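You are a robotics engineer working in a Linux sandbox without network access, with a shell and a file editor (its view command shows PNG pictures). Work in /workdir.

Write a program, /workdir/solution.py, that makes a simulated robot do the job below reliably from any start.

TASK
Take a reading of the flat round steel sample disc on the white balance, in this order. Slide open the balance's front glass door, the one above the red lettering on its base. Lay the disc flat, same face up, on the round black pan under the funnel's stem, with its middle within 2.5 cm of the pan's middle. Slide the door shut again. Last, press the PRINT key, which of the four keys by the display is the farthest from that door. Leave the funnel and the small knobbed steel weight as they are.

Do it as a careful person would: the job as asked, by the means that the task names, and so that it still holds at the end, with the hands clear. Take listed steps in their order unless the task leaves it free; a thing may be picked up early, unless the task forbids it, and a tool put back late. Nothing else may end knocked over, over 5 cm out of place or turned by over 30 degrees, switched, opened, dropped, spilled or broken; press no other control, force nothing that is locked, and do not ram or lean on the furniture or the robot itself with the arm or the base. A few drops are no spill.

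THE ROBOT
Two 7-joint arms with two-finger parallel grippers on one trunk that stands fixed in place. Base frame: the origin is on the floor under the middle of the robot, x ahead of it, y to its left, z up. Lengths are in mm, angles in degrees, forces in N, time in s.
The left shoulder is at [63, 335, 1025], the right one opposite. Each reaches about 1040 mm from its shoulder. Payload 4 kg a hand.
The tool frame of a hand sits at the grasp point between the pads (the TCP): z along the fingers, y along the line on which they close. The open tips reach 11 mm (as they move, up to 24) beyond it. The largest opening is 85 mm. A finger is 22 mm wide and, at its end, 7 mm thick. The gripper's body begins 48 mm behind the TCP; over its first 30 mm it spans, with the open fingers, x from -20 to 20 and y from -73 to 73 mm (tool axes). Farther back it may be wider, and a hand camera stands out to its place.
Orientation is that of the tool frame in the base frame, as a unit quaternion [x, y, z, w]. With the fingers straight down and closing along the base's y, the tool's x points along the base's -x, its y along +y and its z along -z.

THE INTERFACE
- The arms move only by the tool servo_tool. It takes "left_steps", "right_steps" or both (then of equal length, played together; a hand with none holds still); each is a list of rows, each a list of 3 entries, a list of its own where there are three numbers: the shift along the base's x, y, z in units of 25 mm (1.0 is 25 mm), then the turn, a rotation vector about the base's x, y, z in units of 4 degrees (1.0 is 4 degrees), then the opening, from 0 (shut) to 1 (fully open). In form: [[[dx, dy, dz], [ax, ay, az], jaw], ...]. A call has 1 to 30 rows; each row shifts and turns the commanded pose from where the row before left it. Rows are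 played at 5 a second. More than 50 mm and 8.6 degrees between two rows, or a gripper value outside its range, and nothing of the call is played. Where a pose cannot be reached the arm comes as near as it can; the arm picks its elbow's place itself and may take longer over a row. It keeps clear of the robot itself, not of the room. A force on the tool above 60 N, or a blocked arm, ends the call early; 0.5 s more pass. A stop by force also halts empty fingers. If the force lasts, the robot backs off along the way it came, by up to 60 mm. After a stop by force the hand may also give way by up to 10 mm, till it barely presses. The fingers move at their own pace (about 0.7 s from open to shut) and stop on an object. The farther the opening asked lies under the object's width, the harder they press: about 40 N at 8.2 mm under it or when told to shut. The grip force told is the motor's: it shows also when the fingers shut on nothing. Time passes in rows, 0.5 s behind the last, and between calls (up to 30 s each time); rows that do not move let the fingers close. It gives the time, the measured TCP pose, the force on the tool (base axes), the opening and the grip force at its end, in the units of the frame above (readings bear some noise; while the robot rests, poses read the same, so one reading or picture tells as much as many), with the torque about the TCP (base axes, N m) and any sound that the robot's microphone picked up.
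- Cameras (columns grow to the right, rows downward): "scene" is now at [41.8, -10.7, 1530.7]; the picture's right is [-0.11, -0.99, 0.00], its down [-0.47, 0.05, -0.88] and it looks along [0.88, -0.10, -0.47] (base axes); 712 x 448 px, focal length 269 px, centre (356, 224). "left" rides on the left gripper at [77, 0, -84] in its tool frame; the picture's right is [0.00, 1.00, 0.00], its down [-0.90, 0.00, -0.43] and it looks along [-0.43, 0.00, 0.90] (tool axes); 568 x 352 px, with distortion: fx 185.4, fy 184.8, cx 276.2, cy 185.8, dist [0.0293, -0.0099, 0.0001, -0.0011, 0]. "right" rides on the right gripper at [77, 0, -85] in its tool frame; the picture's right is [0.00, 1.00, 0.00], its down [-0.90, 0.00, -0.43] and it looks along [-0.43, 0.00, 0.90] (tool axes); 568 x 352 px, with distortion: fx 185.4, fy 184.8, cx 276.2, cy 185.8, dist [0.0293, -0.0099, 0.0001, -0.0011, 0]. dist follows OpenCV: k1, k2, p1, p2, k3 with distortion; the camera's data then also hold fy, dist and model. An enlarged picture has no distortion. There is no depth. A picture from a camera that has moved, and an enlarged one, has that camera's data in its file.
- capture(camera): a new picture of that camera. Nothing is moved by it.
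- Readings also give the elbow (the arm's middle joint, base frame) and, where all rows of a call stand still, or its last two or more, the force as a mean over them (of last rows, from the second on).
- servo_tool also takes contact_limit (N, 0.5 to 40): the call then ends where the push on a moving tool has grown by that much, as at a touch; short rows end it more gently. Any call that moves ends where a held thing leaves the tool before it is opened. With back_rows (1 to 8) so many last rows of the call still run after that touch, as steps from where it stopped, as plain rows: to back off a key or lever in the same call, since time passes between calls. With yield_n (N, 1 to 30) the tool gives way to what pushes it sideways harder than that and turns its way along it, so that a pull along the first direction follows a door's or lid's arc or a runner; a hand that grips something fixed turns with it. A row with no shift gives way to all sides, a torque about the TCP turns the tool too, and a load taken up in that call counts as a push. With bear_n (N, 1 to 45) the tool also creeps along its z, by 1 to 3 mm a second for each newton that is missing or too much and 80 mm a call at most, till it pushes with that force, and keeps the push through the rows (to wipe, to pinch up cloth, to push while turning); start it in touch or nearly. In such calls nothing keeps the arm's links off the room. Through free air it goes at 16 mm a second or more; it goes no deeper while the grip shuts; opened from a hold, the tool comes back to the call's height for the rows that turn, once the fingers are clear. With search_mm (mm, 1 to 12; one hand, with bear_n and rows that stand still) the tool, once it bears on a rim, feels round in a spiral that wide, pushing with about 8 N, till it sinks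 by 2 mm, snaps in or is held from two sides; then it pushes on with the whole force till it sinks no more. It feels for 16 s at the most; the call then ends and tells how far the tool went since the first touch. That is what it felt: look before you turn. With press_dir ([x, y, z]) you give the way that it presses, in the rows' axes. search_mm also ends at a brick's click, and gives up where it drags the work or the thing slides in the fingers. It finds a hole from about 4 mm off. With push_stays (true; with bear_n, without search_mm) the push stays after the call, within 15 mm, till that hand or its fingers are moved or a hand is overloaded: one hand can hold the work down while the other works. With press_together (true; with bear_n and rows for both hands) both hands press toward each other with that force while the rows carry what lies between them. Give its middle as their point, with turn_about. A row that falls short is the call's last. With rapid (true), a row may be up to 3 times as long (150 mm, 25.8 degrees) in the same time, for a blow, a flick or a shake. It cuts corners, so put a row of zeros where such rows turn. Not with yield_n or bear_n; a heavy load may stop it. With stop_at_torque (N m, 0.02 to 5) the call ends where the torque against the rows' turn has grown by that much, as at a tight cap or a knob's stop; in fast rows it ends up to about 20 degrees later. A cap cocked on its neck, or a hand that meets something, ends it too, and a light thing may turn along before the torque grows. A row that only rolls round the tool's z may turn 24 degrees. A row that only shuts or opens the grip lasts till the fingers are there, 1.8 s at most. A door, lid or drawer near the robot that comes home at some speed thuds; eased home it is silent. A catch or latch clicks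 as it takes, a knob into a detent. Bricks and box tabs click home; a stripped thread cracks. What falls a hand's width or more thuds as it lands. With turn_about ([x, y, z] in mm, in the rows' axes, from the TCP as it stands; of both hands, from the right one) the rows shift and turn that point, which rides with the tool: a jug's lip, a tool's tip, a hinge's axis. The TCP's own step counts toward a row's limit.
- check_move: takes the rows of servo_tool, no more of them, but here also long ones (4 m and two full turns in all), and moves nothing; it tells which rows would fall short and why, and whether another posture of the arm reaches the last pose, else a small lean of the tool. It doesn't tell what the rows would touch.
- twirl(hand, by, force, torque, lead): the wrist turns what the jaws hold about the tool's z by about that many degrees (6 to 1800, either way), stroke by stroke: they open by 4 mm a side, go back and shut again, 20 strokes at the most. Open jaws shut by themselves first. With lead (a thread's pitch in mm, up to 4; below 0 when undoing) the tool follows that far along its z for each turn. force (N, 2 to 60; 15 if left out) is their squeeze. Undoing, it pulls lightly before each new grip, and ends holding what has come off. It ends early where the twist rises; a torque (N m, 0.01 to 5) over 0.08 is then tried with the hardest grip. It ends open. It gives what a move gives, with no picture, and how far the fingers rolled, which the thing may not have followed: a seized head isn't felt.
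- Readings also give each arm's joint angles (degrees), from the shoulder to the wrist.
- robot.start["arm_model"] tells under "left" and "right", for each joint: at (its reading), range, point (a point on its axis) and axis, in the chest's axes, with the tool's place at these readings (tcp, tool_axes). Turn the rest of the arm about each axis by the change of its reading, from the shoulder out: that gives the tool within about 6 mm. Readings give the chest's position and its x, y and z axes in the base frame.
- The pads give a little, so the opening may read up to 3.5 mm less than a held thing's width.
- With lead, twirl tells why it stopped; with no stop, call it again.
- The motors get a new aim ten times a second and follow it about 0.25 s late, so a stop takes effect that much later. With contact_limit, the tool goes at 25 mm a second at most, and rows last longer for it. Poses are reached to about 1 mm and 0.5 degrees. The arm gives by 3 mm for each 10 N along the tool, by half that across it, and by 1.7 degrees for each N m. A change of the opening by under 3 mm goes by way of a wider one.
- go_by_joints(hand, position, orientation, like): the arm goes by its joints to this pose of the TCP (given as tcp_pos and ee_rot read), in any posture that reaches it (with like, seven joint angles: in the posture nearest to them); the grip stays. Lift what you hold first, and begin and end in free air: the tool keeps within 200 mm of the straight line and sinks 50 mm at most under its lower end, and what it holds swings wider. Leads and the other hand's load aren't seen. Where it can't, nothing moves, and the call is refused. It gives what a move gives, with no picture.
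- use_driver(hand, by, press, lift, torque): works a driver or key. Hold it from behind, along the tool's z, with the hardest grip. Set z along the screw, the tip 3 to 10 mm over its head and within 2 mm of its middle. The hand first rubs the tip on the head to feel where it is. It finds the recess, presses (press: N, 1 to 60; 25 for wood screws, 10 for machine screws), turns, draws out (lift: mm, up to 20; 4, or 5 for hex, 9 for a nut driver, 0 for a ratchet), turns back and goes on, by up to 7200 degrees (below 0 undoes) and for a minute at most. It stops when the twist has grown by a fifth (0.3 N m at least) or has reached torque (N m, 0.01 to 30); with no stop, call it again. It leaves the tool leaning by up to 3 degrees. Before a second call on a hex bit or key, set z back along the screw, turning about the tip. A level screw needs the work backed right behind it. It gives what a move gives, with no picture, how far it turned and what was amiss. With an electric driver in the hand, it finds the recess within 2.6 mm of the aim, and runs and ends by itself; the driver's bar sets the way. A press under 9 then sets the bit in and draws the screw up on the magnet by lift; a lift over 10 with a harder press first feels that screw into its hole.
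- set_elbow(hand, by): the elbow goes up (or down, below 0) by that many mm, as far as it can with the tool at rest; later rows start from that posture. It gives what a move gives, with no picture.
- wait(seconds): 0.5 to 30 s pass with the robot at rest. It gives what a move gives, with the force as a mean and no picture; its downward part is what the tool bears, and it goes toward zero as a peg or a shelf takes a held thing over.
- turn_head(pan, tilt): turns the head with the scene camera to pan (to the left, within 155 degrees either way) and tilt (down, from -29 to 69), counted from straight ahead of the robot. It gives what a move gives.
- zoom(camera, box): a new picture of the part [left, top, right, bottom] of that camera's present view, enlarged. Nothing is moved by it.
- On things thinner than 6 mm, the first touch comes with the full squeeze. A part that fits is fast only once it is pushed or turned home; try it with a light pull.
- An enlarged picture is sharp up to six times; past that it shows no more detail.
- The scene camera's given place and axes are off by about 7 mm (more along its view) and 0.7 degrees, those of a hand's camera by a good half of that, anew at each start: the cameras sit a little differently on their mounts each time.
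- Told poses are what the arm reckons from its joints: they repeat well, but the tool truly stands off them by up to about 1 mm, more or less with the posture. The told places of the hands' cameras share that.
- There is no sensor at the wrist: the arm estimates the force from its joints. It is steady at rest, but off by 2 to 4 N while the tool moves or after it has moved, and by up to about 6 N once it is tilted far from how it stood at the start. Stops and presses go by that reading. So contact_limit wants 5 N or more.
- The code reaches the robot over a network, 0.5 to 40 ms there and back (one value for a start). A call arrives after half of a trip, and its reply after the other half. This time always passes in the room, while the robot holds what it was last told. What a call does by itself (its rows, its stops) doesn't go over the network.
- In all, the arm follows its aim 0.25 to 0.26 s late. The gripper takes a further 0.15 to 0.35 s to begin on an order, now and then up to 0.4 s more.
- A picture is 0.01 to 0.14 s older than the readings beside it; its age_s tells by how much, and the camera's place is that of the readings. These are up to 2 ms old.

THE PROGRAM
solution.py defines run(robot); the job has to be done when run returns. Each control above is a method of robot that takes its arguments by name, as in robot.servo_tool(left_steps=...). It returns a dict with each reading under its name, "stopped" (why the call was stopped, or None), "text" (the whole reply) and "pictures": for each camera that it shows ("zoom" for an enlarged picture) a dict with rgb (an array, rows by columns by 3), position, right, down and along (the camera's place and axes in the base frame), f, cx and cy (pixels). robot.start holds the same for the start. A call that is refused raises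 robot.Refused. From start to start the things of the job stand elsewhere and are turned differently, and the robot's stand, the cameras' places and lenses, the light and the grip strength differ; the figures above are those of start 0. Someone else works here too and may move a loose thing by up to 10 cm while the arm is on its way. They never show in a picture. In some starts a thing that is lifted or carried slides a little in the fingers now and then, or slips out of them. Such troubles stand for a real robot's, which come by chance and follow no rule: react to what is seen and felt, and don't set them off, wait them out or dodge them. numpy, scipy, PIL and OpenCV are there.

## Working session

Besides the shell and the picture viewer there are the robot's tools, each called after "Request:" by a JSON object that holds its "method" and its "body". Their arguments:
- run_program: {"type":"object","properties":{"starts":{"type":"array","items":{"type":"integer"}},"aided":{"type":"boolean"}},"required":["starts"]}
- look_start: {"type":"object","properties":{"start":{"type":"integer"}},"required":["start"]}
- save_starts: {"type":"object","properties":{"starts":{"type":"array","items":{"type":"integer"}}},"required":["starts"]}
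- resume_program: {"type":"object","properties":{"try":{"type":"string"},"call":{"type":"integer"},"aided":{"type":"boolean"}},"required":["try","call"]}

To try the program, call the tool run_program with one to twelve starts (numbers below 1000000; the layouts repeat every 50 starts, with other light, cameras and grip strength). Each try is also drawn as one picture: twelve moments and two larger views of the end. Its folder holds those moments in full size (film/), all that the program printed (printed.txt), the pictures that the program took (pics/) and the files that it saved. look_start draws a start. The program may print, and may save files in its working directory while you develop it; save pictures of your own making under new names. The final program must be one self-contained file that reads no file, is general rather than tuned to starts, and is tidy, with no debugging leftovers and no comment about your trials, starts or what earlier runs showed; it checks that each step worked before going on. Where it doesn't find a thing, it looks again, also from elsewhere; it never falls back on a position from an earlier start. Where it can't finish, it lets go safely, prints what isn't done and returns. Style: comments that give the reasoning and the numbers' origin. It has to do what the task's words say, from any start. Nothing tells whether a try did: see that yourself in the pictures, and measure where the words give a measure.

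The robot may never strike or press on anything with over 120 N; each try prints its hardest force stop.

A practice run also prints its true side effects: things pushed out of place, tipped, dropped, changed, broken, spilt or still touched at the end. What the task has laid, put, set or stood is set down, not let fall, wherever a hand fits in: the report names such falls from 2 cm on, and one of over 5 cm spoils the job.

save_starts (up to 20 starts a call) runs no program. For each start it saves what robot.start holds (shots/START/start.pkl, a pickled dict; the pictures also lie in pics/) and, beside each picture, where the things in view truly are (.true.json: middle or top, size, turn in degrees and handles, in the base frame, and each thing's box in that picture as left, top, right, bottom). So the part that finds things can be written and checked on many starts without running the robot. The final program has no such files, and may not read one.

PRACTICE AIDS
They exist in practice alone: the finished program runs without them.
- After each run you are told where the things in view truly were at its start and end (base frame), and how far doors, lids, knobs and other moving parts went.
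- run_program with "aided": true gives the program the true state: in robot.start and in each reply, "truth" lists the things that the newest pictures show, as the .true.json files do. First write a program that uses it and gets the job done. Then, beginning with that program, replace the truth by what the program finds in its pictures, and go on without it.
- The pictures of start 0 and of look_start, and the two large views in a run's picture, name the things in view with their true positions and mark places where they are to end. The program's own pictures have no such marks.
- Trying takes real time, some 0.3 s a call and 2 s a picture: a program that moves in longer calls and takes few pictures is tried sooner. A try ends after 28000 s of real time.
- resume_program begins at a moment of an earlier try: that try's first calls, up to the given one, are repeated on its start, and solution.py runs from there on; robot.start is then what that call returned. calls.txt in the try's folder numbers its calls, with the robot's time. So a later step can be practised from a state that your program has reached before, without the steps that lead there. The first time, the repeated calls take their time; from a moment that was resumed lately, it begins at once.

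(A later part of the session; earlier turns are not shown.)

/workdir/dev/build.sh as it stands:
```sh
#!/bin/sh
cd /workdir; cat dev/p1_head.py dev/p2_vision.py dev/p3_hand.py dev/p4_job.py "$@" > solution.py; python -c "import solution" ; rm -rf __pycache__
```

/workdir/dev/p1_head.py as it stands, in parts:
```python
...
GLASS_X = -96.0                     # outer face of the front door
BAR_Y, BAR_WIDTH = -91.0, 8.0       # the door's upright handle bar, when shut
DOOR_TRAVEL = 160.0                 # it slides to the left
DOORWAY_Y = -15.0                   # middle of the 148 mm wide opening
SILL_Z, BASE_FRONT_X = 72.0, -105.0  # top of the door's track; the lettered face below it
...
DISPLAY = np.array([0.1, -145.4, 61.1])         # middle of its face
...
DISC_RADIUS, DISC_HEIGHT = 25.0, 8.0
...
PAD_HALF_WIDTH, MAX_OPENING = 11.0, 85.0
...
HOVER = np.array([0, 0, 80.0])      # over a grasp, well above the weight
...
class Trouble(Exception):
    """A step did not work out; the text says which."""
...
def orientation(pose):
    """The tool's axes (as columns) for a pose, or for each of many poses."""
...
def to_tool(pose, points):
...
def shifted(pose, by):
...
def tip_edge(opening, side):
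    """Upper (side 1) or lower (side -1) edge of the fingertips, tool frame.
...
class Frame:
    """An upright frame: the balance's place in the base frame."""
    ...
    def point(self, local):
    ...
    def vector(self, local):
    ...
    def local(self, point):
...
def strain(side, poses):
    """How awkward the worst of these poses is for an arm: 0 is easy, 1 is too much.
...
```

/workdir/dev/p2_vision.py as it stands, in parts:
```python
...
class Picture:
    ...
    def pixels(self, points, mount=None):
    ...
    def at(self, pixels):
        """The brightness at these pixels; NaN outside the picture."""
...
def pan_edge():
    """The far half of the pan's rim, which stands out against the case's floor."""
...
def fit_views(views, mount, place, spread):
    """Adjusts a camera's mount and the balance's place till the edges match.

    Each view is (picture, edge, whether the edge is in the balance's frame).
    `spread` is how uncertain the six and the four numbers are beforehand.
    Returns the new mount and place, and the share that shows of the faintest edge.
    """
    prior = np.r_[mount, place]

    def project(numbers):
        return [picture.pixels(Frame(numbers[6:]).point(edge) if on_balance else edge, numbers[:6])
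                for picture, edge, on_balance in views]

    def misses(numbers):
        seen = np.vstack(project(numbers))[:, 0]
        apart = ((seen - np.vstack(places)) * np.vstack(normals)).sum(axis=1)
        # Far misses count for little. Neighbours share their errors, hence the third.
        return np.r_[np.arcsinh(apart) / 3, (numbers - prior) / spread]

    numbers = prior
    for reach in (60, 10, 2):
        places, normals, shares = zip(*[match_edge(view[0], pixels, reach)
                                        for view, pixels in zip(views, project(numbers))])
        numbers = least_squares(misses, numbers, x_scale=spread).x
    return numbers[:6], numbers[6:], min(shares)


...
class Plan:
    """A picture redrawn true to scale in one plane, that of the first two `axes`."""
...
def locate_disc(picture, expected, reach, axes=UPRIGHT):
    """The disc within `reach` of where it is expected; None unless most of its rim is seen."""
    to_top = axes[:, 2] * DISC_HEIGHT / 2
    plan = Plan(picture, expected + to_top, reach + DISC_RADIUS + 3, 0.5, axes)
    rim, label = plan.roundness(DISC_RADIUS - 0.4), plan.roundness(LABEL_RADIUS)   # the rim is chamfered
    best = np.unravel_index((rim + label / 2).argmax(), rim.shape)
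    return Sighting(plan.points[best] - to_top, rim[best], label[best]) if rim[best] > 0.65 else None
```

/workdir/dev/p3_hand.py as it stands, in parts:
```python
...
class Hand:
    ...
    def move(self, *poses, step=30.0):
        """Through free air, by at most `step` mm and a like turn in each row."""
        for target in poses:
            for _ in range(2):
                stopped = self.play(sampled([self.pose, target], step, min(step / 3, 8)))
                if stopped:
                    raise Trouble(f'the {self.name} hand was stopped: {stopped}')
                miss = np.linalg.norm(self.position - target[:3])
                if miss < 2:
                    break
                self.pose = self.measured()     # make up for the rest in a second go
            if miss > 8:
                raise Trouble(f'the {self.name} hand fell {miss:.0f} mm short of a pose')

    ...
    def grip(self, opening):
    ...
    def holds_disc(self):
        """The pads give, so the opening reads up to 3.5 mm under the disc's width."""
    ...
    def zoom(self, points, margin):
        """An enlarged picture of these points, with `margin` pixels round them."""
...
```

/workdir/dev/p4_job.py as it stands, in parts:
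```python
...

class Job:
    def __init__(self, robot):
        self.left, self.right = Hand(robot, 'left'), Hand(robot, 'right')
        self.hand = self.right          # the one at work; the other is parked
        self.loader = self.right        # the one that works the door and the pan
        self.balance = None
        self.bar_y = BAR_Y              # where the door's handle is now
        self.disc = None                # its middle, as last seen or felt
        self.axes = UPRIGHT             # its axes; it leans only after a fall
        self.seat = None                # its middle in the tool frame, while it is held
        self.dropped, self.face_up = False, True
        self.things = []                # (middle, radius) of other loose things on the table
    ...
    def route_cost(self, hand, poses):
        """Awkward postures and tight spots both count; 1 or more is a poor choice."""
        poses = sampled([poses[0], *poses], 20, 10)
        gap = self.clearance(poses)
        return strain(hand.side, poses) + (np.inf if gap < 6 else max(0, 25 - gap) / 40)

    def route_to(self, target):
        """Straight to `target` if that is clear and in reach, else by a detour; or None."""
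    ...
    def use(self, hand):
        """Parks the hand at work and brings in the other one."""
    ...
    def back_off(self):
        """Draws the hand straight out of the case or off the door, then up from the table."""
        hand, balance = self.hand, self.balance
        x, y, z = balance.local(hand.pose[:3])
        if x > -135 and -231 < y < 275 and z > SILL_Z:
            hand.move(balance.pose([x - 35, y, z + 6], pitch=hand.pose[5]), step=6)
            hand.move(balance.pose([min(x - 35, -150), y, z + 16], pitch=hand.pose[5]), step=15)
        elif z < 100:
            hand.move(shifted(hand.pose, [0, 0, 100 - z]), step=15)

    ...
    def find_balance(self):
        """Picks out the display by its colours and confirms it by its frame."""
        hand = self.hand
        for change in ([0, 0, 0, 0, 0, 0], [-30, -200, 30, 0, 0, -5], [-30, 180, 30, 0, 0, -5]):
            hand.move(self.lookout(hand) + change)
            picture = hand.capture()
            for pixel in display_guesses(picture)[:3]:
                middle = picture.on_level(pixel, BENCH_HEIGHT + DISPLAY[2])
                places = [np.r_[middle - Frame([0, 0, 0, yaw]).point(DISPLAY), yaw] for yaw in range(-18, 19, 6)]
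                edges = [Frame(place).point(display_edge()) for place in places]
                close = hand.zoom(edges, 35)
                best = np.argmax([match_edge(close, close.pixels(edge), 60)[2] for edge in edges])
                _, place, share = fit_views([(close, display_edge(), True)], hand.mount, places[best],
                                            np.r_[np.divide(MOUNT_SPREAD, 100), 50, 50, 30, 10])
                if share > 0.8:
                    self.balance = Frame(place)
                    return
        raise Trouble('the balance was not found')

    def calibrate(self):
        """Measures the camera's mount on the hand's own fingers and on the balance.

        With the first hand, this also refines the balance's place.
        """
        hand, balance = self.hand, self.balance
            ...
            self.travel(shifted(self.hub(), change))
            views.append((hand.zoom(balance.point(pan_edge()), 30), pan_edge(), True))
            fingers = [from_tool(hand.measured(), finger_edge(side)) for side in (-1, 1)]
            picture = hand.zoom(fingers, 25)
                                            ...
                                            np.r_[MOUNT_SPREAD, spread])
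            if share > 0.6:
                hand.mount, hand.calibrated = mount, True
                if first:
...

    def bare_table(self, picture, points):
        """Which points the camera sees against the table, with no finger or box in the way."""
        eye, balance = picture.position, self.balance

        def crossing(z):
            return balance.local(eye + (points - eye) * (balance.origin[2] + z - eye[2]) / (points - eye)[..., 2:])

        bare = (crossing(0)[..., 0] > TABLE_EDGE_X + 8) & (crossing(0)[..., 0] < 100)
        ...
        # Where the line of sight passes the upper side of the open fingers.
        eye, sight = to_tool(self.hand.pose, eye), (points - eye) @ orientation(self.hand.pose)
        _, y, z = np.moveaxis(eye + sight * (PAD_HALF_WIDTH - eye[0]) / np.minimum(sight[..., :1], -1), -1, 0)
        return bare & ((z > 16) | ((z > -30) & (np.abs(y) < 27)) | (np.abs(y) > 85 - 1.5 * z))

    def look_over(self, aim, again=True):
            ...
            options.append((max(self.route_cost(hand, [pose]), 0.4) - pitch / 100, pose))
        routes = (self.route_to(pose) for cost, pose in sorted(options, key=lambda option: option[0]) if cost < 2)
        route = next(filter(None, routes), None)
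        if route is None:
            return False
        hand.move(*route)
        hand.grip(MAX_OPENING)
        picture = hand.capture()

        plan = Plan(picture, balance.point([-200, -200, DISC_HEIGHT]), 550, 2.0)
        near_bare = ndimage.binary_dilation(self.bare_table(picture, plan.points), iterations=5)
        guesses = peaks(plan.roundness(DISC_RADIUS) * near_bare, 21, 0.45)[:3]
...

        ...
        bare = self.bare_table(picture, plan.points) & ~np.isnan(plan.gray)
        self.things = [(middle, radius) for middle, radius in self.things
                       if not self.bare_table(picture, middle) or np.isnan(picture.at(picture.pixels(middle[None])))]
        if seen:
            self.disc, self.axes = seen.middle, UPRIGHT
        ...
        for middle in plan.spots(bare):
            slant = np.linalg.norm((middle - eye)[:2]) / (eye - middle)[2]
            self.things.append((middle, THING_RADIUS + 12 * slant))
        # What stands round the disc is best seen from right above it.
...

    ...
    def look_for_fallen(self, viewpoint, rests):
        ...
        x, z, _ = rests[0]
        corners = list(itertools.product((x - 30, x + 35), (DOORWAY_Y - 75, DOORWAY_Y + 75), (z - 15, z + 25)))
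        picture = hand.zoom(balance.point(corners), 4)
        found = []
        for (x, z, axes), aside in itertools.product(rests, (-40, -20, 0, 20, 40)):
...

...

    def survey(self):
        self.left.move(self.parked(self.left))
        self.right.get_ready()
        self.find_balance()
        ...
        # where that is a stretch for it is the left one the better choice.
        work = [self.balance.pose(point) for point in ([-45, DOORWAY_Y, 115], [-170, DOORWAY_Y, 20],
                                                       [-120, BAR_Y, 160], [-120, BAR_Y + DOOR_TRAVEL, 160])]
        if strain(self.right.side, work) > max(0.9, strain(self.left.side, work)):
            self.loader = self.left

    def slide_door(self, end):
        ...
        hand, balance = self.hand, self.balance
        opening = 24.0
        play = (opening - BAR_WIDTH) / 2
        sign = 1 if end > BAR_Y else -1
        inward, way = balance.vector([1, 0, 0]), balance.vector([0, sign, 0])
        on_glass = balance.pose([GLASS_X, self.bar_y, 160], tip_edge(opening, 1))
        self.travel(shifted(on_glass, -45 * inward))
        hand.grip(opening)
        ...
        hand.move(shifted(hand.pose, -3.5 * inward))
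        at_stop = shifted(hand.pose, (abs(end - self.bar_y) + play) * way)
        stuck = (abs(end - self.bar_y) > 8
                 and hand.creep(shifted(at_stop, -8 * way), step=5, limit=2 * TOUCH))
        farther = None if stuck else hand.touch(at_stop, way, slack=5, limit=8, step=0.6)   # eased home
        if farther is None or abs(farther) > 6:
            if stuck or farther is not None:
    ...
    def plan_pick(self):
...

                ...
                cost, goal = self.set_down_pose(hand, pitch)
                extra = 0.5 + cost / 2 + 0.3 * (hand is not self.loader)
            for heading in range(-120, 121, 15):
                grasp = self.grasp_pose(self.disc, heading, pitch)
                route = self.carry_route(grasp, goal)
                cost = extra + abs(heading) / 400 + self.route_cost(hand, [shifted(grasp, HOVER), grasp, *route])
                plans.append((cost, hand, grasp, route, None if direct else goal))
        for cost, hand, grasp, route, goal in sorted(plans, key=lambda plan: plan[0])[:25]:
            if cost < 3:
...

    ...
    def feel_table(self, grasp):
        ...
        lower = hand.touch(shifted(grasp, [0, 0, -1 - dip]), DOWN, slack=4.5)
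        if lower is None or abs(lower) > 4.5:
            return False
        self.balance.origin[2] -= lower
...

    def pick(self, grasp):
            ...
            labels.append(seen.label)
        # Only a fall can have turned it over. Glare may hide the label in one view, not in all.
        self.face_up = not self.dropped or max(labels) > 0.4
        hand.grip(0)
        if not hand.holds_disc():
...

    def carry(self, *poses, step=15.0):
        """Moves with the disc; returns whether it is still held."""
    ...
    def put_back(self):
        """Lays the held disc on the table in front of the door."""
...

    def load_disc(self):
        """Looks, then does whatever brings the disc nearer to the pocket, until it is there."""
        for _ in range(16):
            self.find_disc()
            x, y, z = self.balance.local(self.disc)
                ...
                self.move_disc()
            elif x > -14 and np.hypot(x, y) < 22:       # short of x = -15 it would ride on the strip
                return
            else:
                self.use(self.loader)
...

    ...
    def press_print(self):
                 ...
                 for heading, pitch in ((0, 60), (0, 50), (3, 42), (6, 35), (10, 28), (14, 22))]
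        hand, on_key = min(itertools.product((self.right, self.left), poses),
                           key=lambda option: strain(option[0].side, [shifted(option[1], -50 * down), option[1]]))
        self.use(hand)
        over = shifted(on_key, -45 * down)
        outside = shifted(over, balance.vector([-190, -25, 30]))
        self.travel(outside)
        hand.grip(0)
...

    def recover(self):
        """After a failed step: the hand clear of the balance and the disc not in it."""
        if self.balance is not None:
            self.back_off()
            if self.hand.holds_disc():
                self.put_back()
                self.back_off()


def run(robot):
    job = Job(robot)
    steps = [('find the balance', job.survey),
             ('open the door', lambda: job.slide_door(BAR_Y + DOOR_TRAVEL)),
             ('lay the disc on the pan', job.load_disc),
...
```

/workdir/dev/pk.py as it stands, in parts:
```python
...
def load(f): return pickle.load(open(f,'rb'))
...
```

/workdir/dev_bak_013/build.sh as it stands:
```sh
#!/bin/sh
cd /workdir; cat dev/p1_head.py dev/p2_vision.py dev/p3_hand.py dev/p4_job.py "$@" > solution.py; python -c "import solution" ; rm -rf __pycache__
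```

```bash
cd /workdir; cp -r dev dev_bak_019; python - <<'EOF'
def edit(path, pairs):
    s=open(path).read()
    for a,b in pairs:
        assert s.count(a)==1,(path,s.count(a),a)
        s=s.replace(a,b)
    open(path,'w').write(s)

edit('dev/p2_vision.py',[
("""    \"\"\"The disc within `reach` of where it is expected; None unless most of its rim is seen.\"\"\"
""","""    \"\"\"The disc within `reach` of where it is expected, or None.

    A finger or glare may hide a third of its rim; nothing else here is as round at this size.
    \"\"\"
"""),
("""    numbers = prior
    for reach in (60, 10, 2):
""","""    numbers = prior
    for reach in (60, 10, 2):       # pixels: first as far as a mount can be off, then ever closer
"""),
])

edit('dev/p3_hand.py',[
("""                if miss < 2:
                    break
""","""                if miss < 2:                    # poses are reached to about 1 mm
                    break
"""),
])

edit('dev/p4_job.py',[
("""class Job:
    def __init__""","""class Job:
    \"\"\"The steps of the job, and what is known so far of the things on the table.\"\"\"

    def __init__"""),
("""        \"\"\"Awkward postures and tight spots both count; 1 or more is a poor choice.\"\"\"
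""","""        \"\"\"Awkward postures and tight spots both count; 1 or more is a poor choice.

        Things are placed to a few mm, so a gap under 6 mm is ruled out; 25 mm is ample.
        \"\"\"
"""),
("""        x, y, z = balance.local(hand.pose[:3])
        if x > -135 and -231 < y < 275 and z > SILL_Z:
""","""        x, y, z = balance.local(hand.pose[:3])
        if x > -135 and -231 < y < 275 and z > SILL_Z:      # the tips are at the handle or past it
"""),
("""                places = [np.r_[middle - Frame([0, 0, 0, yaw]).point(DISPLAY), yaw] for yaw in range(-18, 19, 6)]
""","""                places = [np.r_[middle - Frame([0, 0, 0, yaw]).point(DISPLAY), yaw]
                          for yaw in range(-18, 19, 6)]
"""),
("""                if share > 0.8:
""","""                if share > 0.8:     # the frame is crisp, so a true match shows nearly all of it
"""),
("""            views.append((hand.zoom(balance.point(pan_edge()), 30), pan_edge(), True))
""","""            hand.grip(MAX_OPENING)
            views.append((hand.zoom(balance.point(pan_edge()), 30), pan_edge(), True))
"""),
("""            if share > 0.6:
""","""            if share > 0.6:     # the door's frame and the block hide some of the pan's rim
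"""),
("""            return balance.local(eye + (points - eye) * (balance.origin[2] + z - eye[2]) / (points - eye)[..., 2:])
""","""            return balance.local(eye + sight * (balance.origin[2] + z - eye[2]) / sight[..., 2:])
"""),
("""        eye, balance = picture.position, self.balance

        def crossing""","""        eye, sight, balance = picture.position, points - picture.position, self.balance

        def crossing"""),
("""        eye, sight = to_tool(self.hand.pose, eye), (points - eye) @ orientation(self.hand.pose)
""","""        eye, sight = to_tool(self.hand.pose, eye), sight @ orientation(self.hand.pose)
"""),
("""        routes = (self.route_to(pose) for cost, pose in sorted(options, key=lambda option: option[0]) if cost < 2)
        route = next(filter(None, routes), None)
""","""        options.sort(key=lambda option: option[0])
        route = next(filter(None, (self.route_to(pose) for cost, pose in options if cost < 2)), None)
"""),
("""        plan = Plan(picture, balance.point([-200, -200, DISC_HEIGHT]), 550, 2.0)
""","""        # In the wide picture half a rim is enough for a guess; an enlarged one decides.
        plan = Plan(picture, balance.point([-200, -200, DISC_HEIGHT]), 550, 2.0)
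"""),
("""        self.things = [(middle, radius) for middle, radius in self.things
                       if not self.bare_table(picture, middle) or np.isnan(picture.at(picture.pixels(middle[None])))]
""","""        self.things = [(middle, radius) for middle, radius in self.things   # keep those now out of sight
                       if not self.bare_table(picture, middle)
                       or np.isnan(picture.at(picture.pixels(middle[None])))]
"""),
("""            slant = np.linalg.norm((middle - eye)[:2]) / (eye - middle)[2]
""","""            # Seen at a slant, 12 mm of doubt about its height becomes doubt about its place.
            slant = np.linalg.norm((middle - eye)[:2]) / (eye - middle)[2]
"""),
("""        corners = list(itertools.product((x - 30, x + 35), (DOORWAY_Y - 75, DOORWAY_Y + 75), (z - 15, z + 25)))
        picture = hand.zoom(balance.point(corners), 4)
""","""        corners = itertools.product((x - 30, x + 35), (DOORWAY_Y - 75, DOORWAY_Y + 75), (z - 15, z + 25))
        picture = hand.zoom(balance.point(list(corners)), 4)
"""),
("""    def survey(self):
""","""    def survey(self):
        \"\"\"Finds the balance and chooses the hand that works on it.\"\"\"
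"""),
("""        opening = 24.0
        play =""","""        opening = 24.0                  # 8 mm of play on either side of the bar
        play ="""),
("""        on_glass = balance.pose([GLASS_X, self.bar_y, 160], tip_edge(opening, 1))
""","""        on_glass = balance.pose([GLASS_X, self.bar_y, HANDLE_Z], tip_edge(opening, 1))
"""),
("""        work = [self.balance.pose(point) for point in ([-45, DOORWAY_Y, 115], [-170, DOORWAY_Y, 20],
                                                       [-120, BAR_Y, 160], [-120, BAR_Y + DOOR_TRAVEL, 160])]
""","""        work = [self.balance.pose(point) for point in (
            [-45, DOORWAY_Y, 115], [-170, DOORWAY_Y, 20],       # over the pan, at the table
            [-120, BAR_Y, HANDLE_Z], [-120, BAR_Y + DOOR_TRAVEL, HANDLE_Z])]
"""),
("""        at_stop = shifted(hand.pose, (abs(end - self.bar_y) + play) * way)
""","""        # The door runs freely till 8 mm before its stop and is eased home at 3 mm a second.
        at_stop = shifted(hand.pose, (abs(end - self.bar_y) + play) * way)
"""),
("""limit=8, step=0.6)   # eased home
""","""limit=8, step=0.6)
"""),
("""                cost = extra + abs(heading) / 400 + self.route_cost(hand, [shifted(grasp, HOVER), grasp, *route])
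                plans.append((cost, hand, grasp, route, None if direct else goal))
""","""                cost = self.route_cost(hand, [shifted(grasp, HOVER), grasp, *route])
                plans.append((extra + cost + abs(heading) / 400, hand, grasp, route, None if direct else goal))
"""),
("""                extra = 0.5 + cost / 2 + 0.3 * (hand is not self.loader)
""","""                extra = 0.5 + cost / 2 + 0.3 * (hand is not self.loader)    # a second pick, a change of hands
"""),
("""        if lower is None or abs(lower) > 4.5:
""","""        if lower is None or abs(lower) > 4.5:       # on the disc itself it would stop 8 mm early
"""),
("""        # Only a fall can have turned it over. Glare may hide the label in one view, not in all.
""","""        # Only a fall can have turned it over. Glare may hide the label in one view, not in
        # all three; the bare underside shows next to nothing of a ring.
"""),
("""    def load_disc(self):
        \"\"\"Looks, then does whatever brings the disc nearer to the pocket, until it is there.\"\"\"
        for _ in range(16):
""","""    def load_disc(self):
        \"\"\"Looks, then does whatever brings the disc nearer to the pocket, until it is there.\"\"\"
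        for _ in range(16):     # three or four rounds do it; the rest are for slips
"""),
("""            elif x > -14 and np.hypot(x, y) < 22:       # short of x = -15 it would ride on the strip
""","""            elif x > -14 and np.hypot(x, y) < 22:
                # Short of x = -15 it would ride on the strip; of the 25 mm allowed, 3 are for error.
"""),
("""        hand, on_key = min(itertools.product((self.right, self.left), poses),
                           key=lambda option: strain(option[0].side, [shifted(option[1], -50 * down), option[1]]))
""","""        options = [(strain(hand.side, [shifted(pose, -50 * down), pose]), hand, pose)
                   for hand, pose in itertools.product((self.right, self.left), poses)]
        _, hand, on_key = min(options, key=lambda option: option[0])
"""),
("""        outside = shifted(over, balance.vector([-190, -25, 30]))
""","""        outside = shifted(over, balance.vector([-190, -25, 30]))    # in front of the case's corner
"""),
("""        \"\"\"After a failed step: the hand clear of the balance and the disc not in it.\"\"\"
        if self.balance is not None:
            self.back_off()
            if self.hand.holds_disc():
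                self.put_back()
                self.back_off()
""","""        \"\"\"After a failed step: the hand clear and empty, and the balance to be measured anew.\"\"\"
        if self.balance is not None:
            self.back_off()
            if self.hand.holds_disc():
                self.put_back()
                self.back_off()
        self.left.calibrated = self.right.calibrated = False
"""),
("""def run(robot):
    job = Job(robot)
""","""def run(robot):
    \"\"\"Takes the steps in their order. One that fails is tried again, till three have failed.\"\"\"
    job = Job(robot)
"""),
])
edit('dev/p1_head.py',[
("""DOOR_TRAVEL = 160.0 ""","""HANDLE_Z = 160.0                    # low on the bar, so that the push does not cant the door
DOOR_TRAVEL = 160.0 """),
])
EOF
sh dev/build.sh; awk 'length>110{print FNR": "length}' solution.py; grep -n "def press_print" -A32 solution.py; grep -n "def slide_door" -A8 solution.py
```

```text
892: 111
1079:    def press_print(self):
1080-        """Presses with the lower edge of the shut fingertips, laid along the panel."""
1081-        balance = self.balance
1082-        slope = np.radians(PANEL_SLOPE)
1083-        down = balance.vector([0, np.sin(slope), -np.cos(slope)])
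1084-        # Flatter approaches reach farther; turned to the left they stay off the case.
1085-        poses = [pose_at(balance.point(PRINT_KEY), tip_edge(0, -1), balance.yaw + heading, pitch, PANEL_SLOPE)
1086-                 for heading, pitch in ((0, 60), (0, 50), (3, 42), (6, 35), (10, 28), (14, 22))]
1087-        options = [(strain(hand.side, [shifted(pose, -50 * down), pose]), hand, pose)
1088-                   for hand, pose in itertools.product((self.right, self.left), poses)]
1089-        _, hand, on_key = min(options, key=lambda option: option[0])
1090-        self.use(hand)
1091-        over = shifted(on_key, -45 * down)
1092-        outside = shifted(over, balance.vector([-190, -25, 30]))    # in front of the case's corner
1093-        self.travel(outside)
1094-        hand.grip(0)
1095-        hand.move(over, step=20)
1096-        hand.move(shifted(on_key, -7 * down), step=10)
1097-        clicked = False
1098-        for depth in (4, 8, 12):        # the key goes 1.5 mm; the rest is the arm's give
1099-            hand.play(sampled([hand.pose, shifted(on_key, depth * down)], 1.5, 2), contact_limit=8)
1100-            clicked = 'click' in str(hand.reply.get('heard'))
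1101-            if clicked:
1102-                break
1103-        hand.move(over, outside, step=20)
1104-        if not clicked:
1105-            raise Trouble('the PRINT key did not click')
1106-
1107-    def recover(self):
1108-        """After a failed step: the hand clear and empty, and the balance to be measured anew."""
1109-        if self.balance is not None:
1110-            self.back_off()
1111-            if self.hand.holds_disc():
805:    def slide_door(self, end):
806-        """Straddles the handle bar loosely and pushes it to the stop at y = `end`."""
807-        self.use(self.loader)
808-        hand, balance = self.hand, self.balance
809-        opening = 24.0                  # 8 mm of play on either side of the bar
810-        play = (opening - BAR_WIDTH) / 2
811-        sign = 1 if end > BAR_Y else -1
812-        inward, way = balance.vector([1, 0, 0]), balance.vector([0, sign, 0])
813-        on_glass = balance.pose([GLASS_X, self.bar_y, HANDLE_Z], tip_edge(opening, 1))
```

```bash
cd /workdir; python - <<'EOF'
import json,glob
for t in json.load(open(sorted(glob.glob('shots/0/pics/*scene*.true.json'))[0])) if True else []:
    if isinstance(t,dict) and 'front door' in t.get('name',''): print(t)
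EOF
python - <<'EOF'
def edit(path, pairs):
    s=open(path).read()
    for a,b in pairs:
        assert s.count(a)==1,(path,s.count(a),a)
        s=s.replace(a,b)
    open(path,'w').write(s)
s=open('/workdir/dev/p4_job.py').read()
i=s.index('    def recover(self):')
s=s[:i]+'''    # ---- when a step fails

    def clear_hand(self):
        """Leaves the hand away from the balance, with the disc put down."""
        if self.balance is not None:
            self.back_off()
            if self.hand.holds_disc():
                self.put_back()
                self.back_off()

    def measure_again(self):
        """Takes the balance's place and the camera's mount from new pictures."""
        if self.hand.calibrated:
            self.left.calibrated = self.right.calibrated = False
            self.calibrate()

    def attempt(self, name, step):
        """Tries a step up to three times; returns whether it worked."""
        failures = (Trouble, self.hand.robot.Refused)
        for again in (False, True, True):
            try:
                if again:
                    self.measure_again()
                step()
                return True
            except failures as trouble:
                print(f'Could not {name}: {trouble}.')
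            try:
                self.clear_hand()
            except failures as trouble:
                print(f'Could not clear the hand: {trouble}.')
                break
        return False


def run(robot):
    job = Job(robot)
    steps = [('find the balance', job.survey),
             ('open the door', partial(job.slide_door, BAR_Y + DOOR_TRAVEL)),
             ('lay the disc on the pan', job.load_disc),
             ('shut the door', partial(job.slide_door, BAR_Y)),
             ('press PRINT', job.press_print)]
    while steps and job.attempt(*steps[0]):
        steps.pop(0)
    print('Not done: ' + ', '.join(name for name, _ in steps) + '.' if steps else 'Done.')
'''
open('/workdir/dev/p4_job.py','w').write(s)
edit('/workdir/dev/p4_job.py',[
("""                extra = 0.5 + cost / 2 + 0.3 * (hand is not self.loader)    # a second pick, a change of hands
""","""                # A second pick counts against it, and so does a change of hands.
                extra = 0.5 + cost / 2 + 0.3 * (hand is not self.loader)
"""),
("""                plans.append((extra + cost + abs(heading) / 400, hand, grasp, route, None if direct else goal))
""","""                cost += extra + abs(heading) / 400
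                plans.append((cost, hand, grasp, route, None if direct else goal))
"""),
])
EOF
sh dev/build.sh; awk 'length>110{print FNR": "length}' solution.py; ls shots/0/pics | head
```

```text
000_left.json
000_left.png
000_left.true.json
000_right.json
000_right.png
000_right.true.json
000_scene.json
000_scene.png
000_scene.true.json
```

```bash
cd /workdir; python - <<'EOF'
import json
d=json.load(open('shots/0/pics/000_scene.true.json'))
L=d if isinstance(d,list) else next(v for v in d.values() if isinstance(v,list))
for t in L:
    if 'front door' in t.get('name',''): print(t)
EOF
```

```text
{'name': 'balance front door', 'centre': [742.0, 70.0, 1099.0], 'handles': [[733.0, -12.0, 1090.0]], 'moves': 'slides', 'axis': [0.0, 1.0, 0.0], 'now': 0.0, 'shut_open': [0.0, 160.0], 'box': [274, 208, 339, 273]}
```

```bash
cd /workdir; python - <<'EOF'
s=open('dev/p1_head.py').read()
a="# low on the bar, so that the push does not cant the door"
assert a in s
s=s.replace(a,"# where the fingers take it, a little under its middle")
open('dev/p1_head.py','w').write(s)
EOF
cat > dev/spoil.py <<'EOF'

# ---- DEV harness: spoils the estimate / aborts once, to exercise attempt()
_door=Job.slide_door
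def door(self,end):
    if not hasattr(self,'d%d'%(end>0)):
        setattr(self,'d%d'%(end>0),1); self.use(self.loader); self.balance.origin[1]+=15 if end>0 else -15
    _door(self,end)
Job.slide_door=door
_put=Job.put_on_pan
def put(self):
    if not hasattr(self,'p'):
        self.p=1; self.carry(self.balance.pose([-150, DOORWAY_Y, 111], self.seat), self.balance.pose([-60, DOORWAY_Y, 111], self.seat)); raise Trouble('harness')
    _put(self)
Job.put_on_pan=put
_press=Job.press_print
def press(self):
    if not hasattr(self,'k'):
        self.k=1; self.balance.origin[0]+=24
    _press(self)
Job.press_print=press
EOF
sh dev/build.sh dev/spy.py dev/spoil.py
```

```text
(no output)
```

Request:
{"method": "run_program", "body": {"starts": [147,148,149], "aided": true}}

```text
start 147: the program ran to its end; ended at 235 s after 183 calls; force stops 0; side effects: none; picture: runs/020_start147/film.png
truly, at the start (base frame, mm): balance front door middle [742.0, 70.0, 1099.0], slid to 0.0 (shut 0.0, open 160.0); steel sample disc middle [479.0, -68.0, 914.0], turned -122.0 degrees; middle of the weighing pan top [825.0, 66.0, 1006.0], turned -90.0 degrees; balance print key middle [897.0, -105.0, 959.0], slid to -0.0 (shut 0.0, open 2.0); steel check weight middle [580.0, -130.0, 930.0], turned -90.0 degrees
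truly, at the end (base frame, mm): balance front door middle [742.0, 70.0, 1099.0], slid to 0.0 (shut 0.0, open 160.0); steel sample disc middle [826.0, 63.0, 1010.0], turned -80.0 degrees; middle of the weighing pan top [825.0, 66.0, 1006.0], turned -90.0 degrees; balance print key middle [897.0, -105.0, 959.0], slid to -0.0 (shut 0.0, open 2.0); balance power key middle [777.0, -105.0, 959.0], slid to -0.0 (shut 0.0, open 2.0); balance tare key middle [817.0, -105.0, 959.0], slid to -0.0 (shut 0.0, open 2.0); steel check weight middle [580.0, -130.0, 930.0], turned -90.0 degrees; balance calibrate key middle [857.0, -105.0, 959.0], slid to -0.0 (shut 0.0, open 2.0); analytical balance middle [837.0, 42.0, 1072.0], turned -90.0 degrees; weighing pan middle [837.0, 79.0, 998.0], slid to 0.2 (shut 0.0, open 3.0); balance far door middle [934.0, 66.0, 1089.0], slid to 0.0 (shut 0.0, open 160.0); control pendant plug middle [475.0, 550.0, 922.0], turned -90.0 degrees; sample number dial middle [595.0, 597.0, 1050.0], turned to 0.0 degrees (shut 0.0, open 180.0); glass vial middle [1010.0, -228.0, 942.0], turned -90.0 degrees; glass vial middle [1010.0, -256.0, 942.0], turned -53.0 degrees; control pendant cord middle [497.0, 532.0, 919.0]
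truly, parts that move: balance front door slides from 0 (shut) to 160 (open) mm: 0 at the start, 0 to 160 on the way, 0 at the end; balance print key slides from 0 (shut) to 2 (open) mm: -0 at the start, -0 to 1.5 on the way, -0 at the end; sample number dial turns from 0 (shut) to 180 (open) degrees: 0 at the start, 0 to 0 on the way, 0 at the end; red stop button slides from 0 (shut) to 5 (open) mm: 0 at the start, 0 to 0 on the way, 0 at the end; balance power key slides from 0 (shut) to 2 (open) mm: -0 at the start, -0 to -0 on the way, -0 at the end; balance tare key slides from 0 (shut) to 2 (open) mm: -0 at the start, -0 to -0 on the way, -0 at the end; balance calibrate key slides from 0 (shut) to 2 (open) mm: -0 at the start, -0 to -0 on the way, -0 at the end; weighing pan slides from 0 (shut) to 3 (open) mm: 0 at the start, 0 to 0.3 on the way, 0.2 at the end
Could not open the door: the door glass is not where it was seen.
Could not lay the disc on the pan: harness.
Could not shut the door: the door glass is not where it was seen.
Could not press PRINT: the PRINT key did not click.
Done.

start 148: the program ran to its end; ended at 231 s after 183 calls; force stops 0; side effects: none; picture: runs/020_start148/film.png
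truly, at the start (base frame, mm): balance front door middle [692.0, 120.0, 1099.0], slid to 0.0 (shut 0.0, open 160.0); steel sample disc middle [430.0, -174.0, 914.0], turned -65.0 degrees; middle of the weighing pan top [775.0, 116.0, 1006.0], turned -90.0 degrees; balance print key middle [847.0, -55.0, 959.0], slid to -0.0 (shut 0.0, open 2.0); steel check weight middle [530.0, -237.0, 930.0], turned -90.0 degrees; balance power key middle [727.0, -55.0, 959.0], slid to -0.0 (shut 0.0, open 2.0); analytical balance cord middle [628.0, 352.0, 919.0]
truly, at the end (base frame, mm): balance front door middle [692.0, 120.0, 1099.0], slid to 0.0 (shut 0.0, open 160.0); steel sample disc middle [776.0, 114.0, 1010.0], turned -8.0 degrees; middle of the weighing pan top [775.0, 116.0, 1006.0], turned -90.0 degrees; balance print key middle [847.0, -55.0, 959.0], slid to -0.0 (shut 0.0, open 2.0); balance power key middle [727.0, -55.0, 959.0], slid to -0.0 (shut 0.0, open 2.0); balance tare key middle [767.0, -55.0, 959.0], slid to -0.0 (shut 0.0, open 2.0); balance calibrate key middle [807.0, -55.0, 959.0], slid to -0.0 (shut 0.0, open 2.0); steel check weight middle [530.0, -237.0, 930.0], turned -90.0 degrees; analytical balance middle [787.0, 92.0, 1072.0], turned -90.0 degrees; weighing pan middle [787.0, 129.0, 998.0], slid to 0.2 (shut 0.0, open 3.0); sample number dial middle [545.0, 647.0, 1050.0], turned to 0.0 degrees (shut 0.0, open 180.0); red stop button middle [587.0, 555.0, 1117.0], slid to 0.0 (shut 0.0, open 5.0); control pendant plug middle [425.0, 600.0, 922.0], turned -90.0 degrees; balance far door middle [884.0, 116.0, 1089.0], slid to 0.0 (shut 0.0, open 160.0); control pendant cord middle [447.0, 582.0, 919.0]; glass vial middle [960.0, -178.0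, 942.0], turned -90.0 degrees
truly, parts that move: balance front door slides from 0 (shut) to 160 (open) mm: 0 at the start, 0 to 160 on the way, 0 at the end; balance print key slides from 0 (shut) to 2 (open) mm: -0 at the start, -0 to 1.5 on the way, -0 at the end; balance power key slides from 0 (shut) to 2 (open) mm: -0 at the start, -0 to -0 on the way, -0 at the end; sample number dial turns from 0 (shut) to 180 (open) degrees: 0 at the start, 0 to 0 on the way, 0 at the end; red stop button slides from 0 (shut) to 5 (open) mm: 0 at the start, 0 to 0 on the way, 0 at the end; balance tare key slides from 0 (shut) to 2 (open) mm: -0 at the start, -0 to -0 on the way, -0 at the end; balance calibrate key slides from 0 (shut) to 2 (open) mm: -0 at the start, -0 to -0 on the way, -0 at the end; weighing pan slides from 0 (shut) to 3 (open) mm: 0 at the start, 0 to 0.4 on the way, 0.2 at the end
Could not open the door: the door glass is not where it was seen.
Could not lay the disc on the pan: harness.
Could not shut the door: the door glass is not where it was seen.
Could not press PRINT: the PRINT key did not click.
Done.

start 149: the program ran to its end; ended at 237 s after 188 calls; force stops 0; side effects: none; picture: runs/020_start149/film.png
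truly, at the start (base frame, mm): balance front door middle [592.0, 20.0, 1099.0], slid to 0.0 (shut 0.0, open 160.0); steel sample disc middle [325.0, -26.0, 914.0], turned -59.0 degrees; middle of the weighing pan top [675.0, 16.0, 1006.0], turned -90.0 degrees; balance print key middle [747.0, -155.0, 959.0], slid to -0.0 (shut 0.0, open 2.0); steel check weight middle [378.0, -300.0, 930.0], turned -90.0 degrees; red stop button middle [487.0, 455.0, 1117.0], slid to 0.0 (shut 0.0, open 5.0); analytical balance cord middle [528.0, 252.0, 919.0]; balance power key middle [627.0, -155.0, 959.0], slid to -0.0 (shut 0.0, open 2.0); analytical balance plug middle [545.0, 320.0, 922.0], turned -90.0 degrees; balance data plug middle [642.0, 174.0, 941.0], turned -90.0 degrees; balance tare key middle [667.0, -155.0, 959.0], slid to -0.0 (shut 0.0, open 2.0); weighing pan middle [687.0, 29.0, 998.0], slid to 0.0 (shut 0.0, open 3.0); analytical balance middle [687.0, -8.0, 1072.0], turned -90.0 degrees; balance calibrate key middle [707.0, -155.0, 959.0], slid to -0.0 (shut 0.0, open 2.0)
truly, at the end (base frame, mm): balance front door middle [592.0, 20.0, 1099.0], slid to 0.0 (shut 0.0, open 160.0); steel sample disc middle [676.0, 15.0, 1010.0], turned -11.0 degrees; middle of the weighing pan top [675.0, 16.0, 1006.0], turned -90.0 degrees; balance print key middle [747.0, -155.0, 959.0], slid to -0.0 (shut 0.0, open 2.0); balance power key middle [627.0, -155.0, 959.0], slid to -0.0 (shut 0.0, open 2.0); balance tare key middle [667.0, -155.0, 959.0], slid to -0.0 (shut 0.0, open 2.0); balance calibrate key middle [707.0, -155.0, 959.0], slid to -0.0 (shut 0.0, open 2.0); sample number dial middle [445.0, 547.0, 1050.0], turned to 0.0 degrees (shut 0.0, open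 180.0); red stop button middle [487.0, 455.0, 1117.0], slid to 0.0 (shut 0.0, open 5.0); steel check weight middle [378.0, -300.0, 930.0], turned -90.0 degrees; analytical balance middle [687.0, -8.0, 1072.0], turned -90.0 degrees; weighing pan middle [687.0, 29.0, 998.0], slid to 0.2 (shut 0.0, open 3.0); control pendant plug middle [325.0, 500.0, 922.0], turned -90.0 degrees; control pendant cord middle [347.0, 482.0, 919.0]; balance far door middle [784.0, 16.0, 1089.0], slid to 0.0 (shut 0.0, open 160.0); glass vial middle [860.0, -278.0, 942.0], turned -90.0 degrees
truly, parts that move: balance front door slides from 0 (shut) to 160 (open) mm: 0 at the start, 0 to 160 on the way, 0 at the end; balance print key slides from 0 (shut) to 2 (open) mm: -0 at the start, -0 to 1.5 on the way, -0 at the end; red stop button slides from 0 (shut) to 5 (open) mm: 0 at the start, 0 to 0 on the way, 0 at the end; balance power key slides from 0 (shut) to 2 (open) mm: -0 at the start, -0 to -0 on the way, -0 at the end; balance tare key slides from 0 (shut) to 2 (open) mm: -0 at the start, -0 to -0 on the way, -0 at the end; weighing pan slides from 0 (shut) to 3 (open) mm: 0 at the start, 0 to 0.4 on the way, 0.2 at the end; balance calibrate key slides from 0 (shut) to 2 (open) mm: -0 at the start, -0 to -0 on the way, -0 at the end; sample number dial turns from 0 (shut) to 180 (open) degrees: 0 at the start, 0 to 0 on the way, 0 at the end
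Could not open the door: the door glass is not where it was seen.
Could not lay the disc on the pan: harness.
Could not shut the door: the door glass is not where it was seen.
Could not press PRINT: the PRINT key did not click.
Done.
```

```bash
cd /workdir; sh dev/build.sh; grep -c -i -E "spy|truth|pickle" solution.py; md5sum solution.py; cp solution.py dev/final_v1.py
```

```text
0
e27f7ac6a57942b18dc5a6c68ba9071e  solution.py
```

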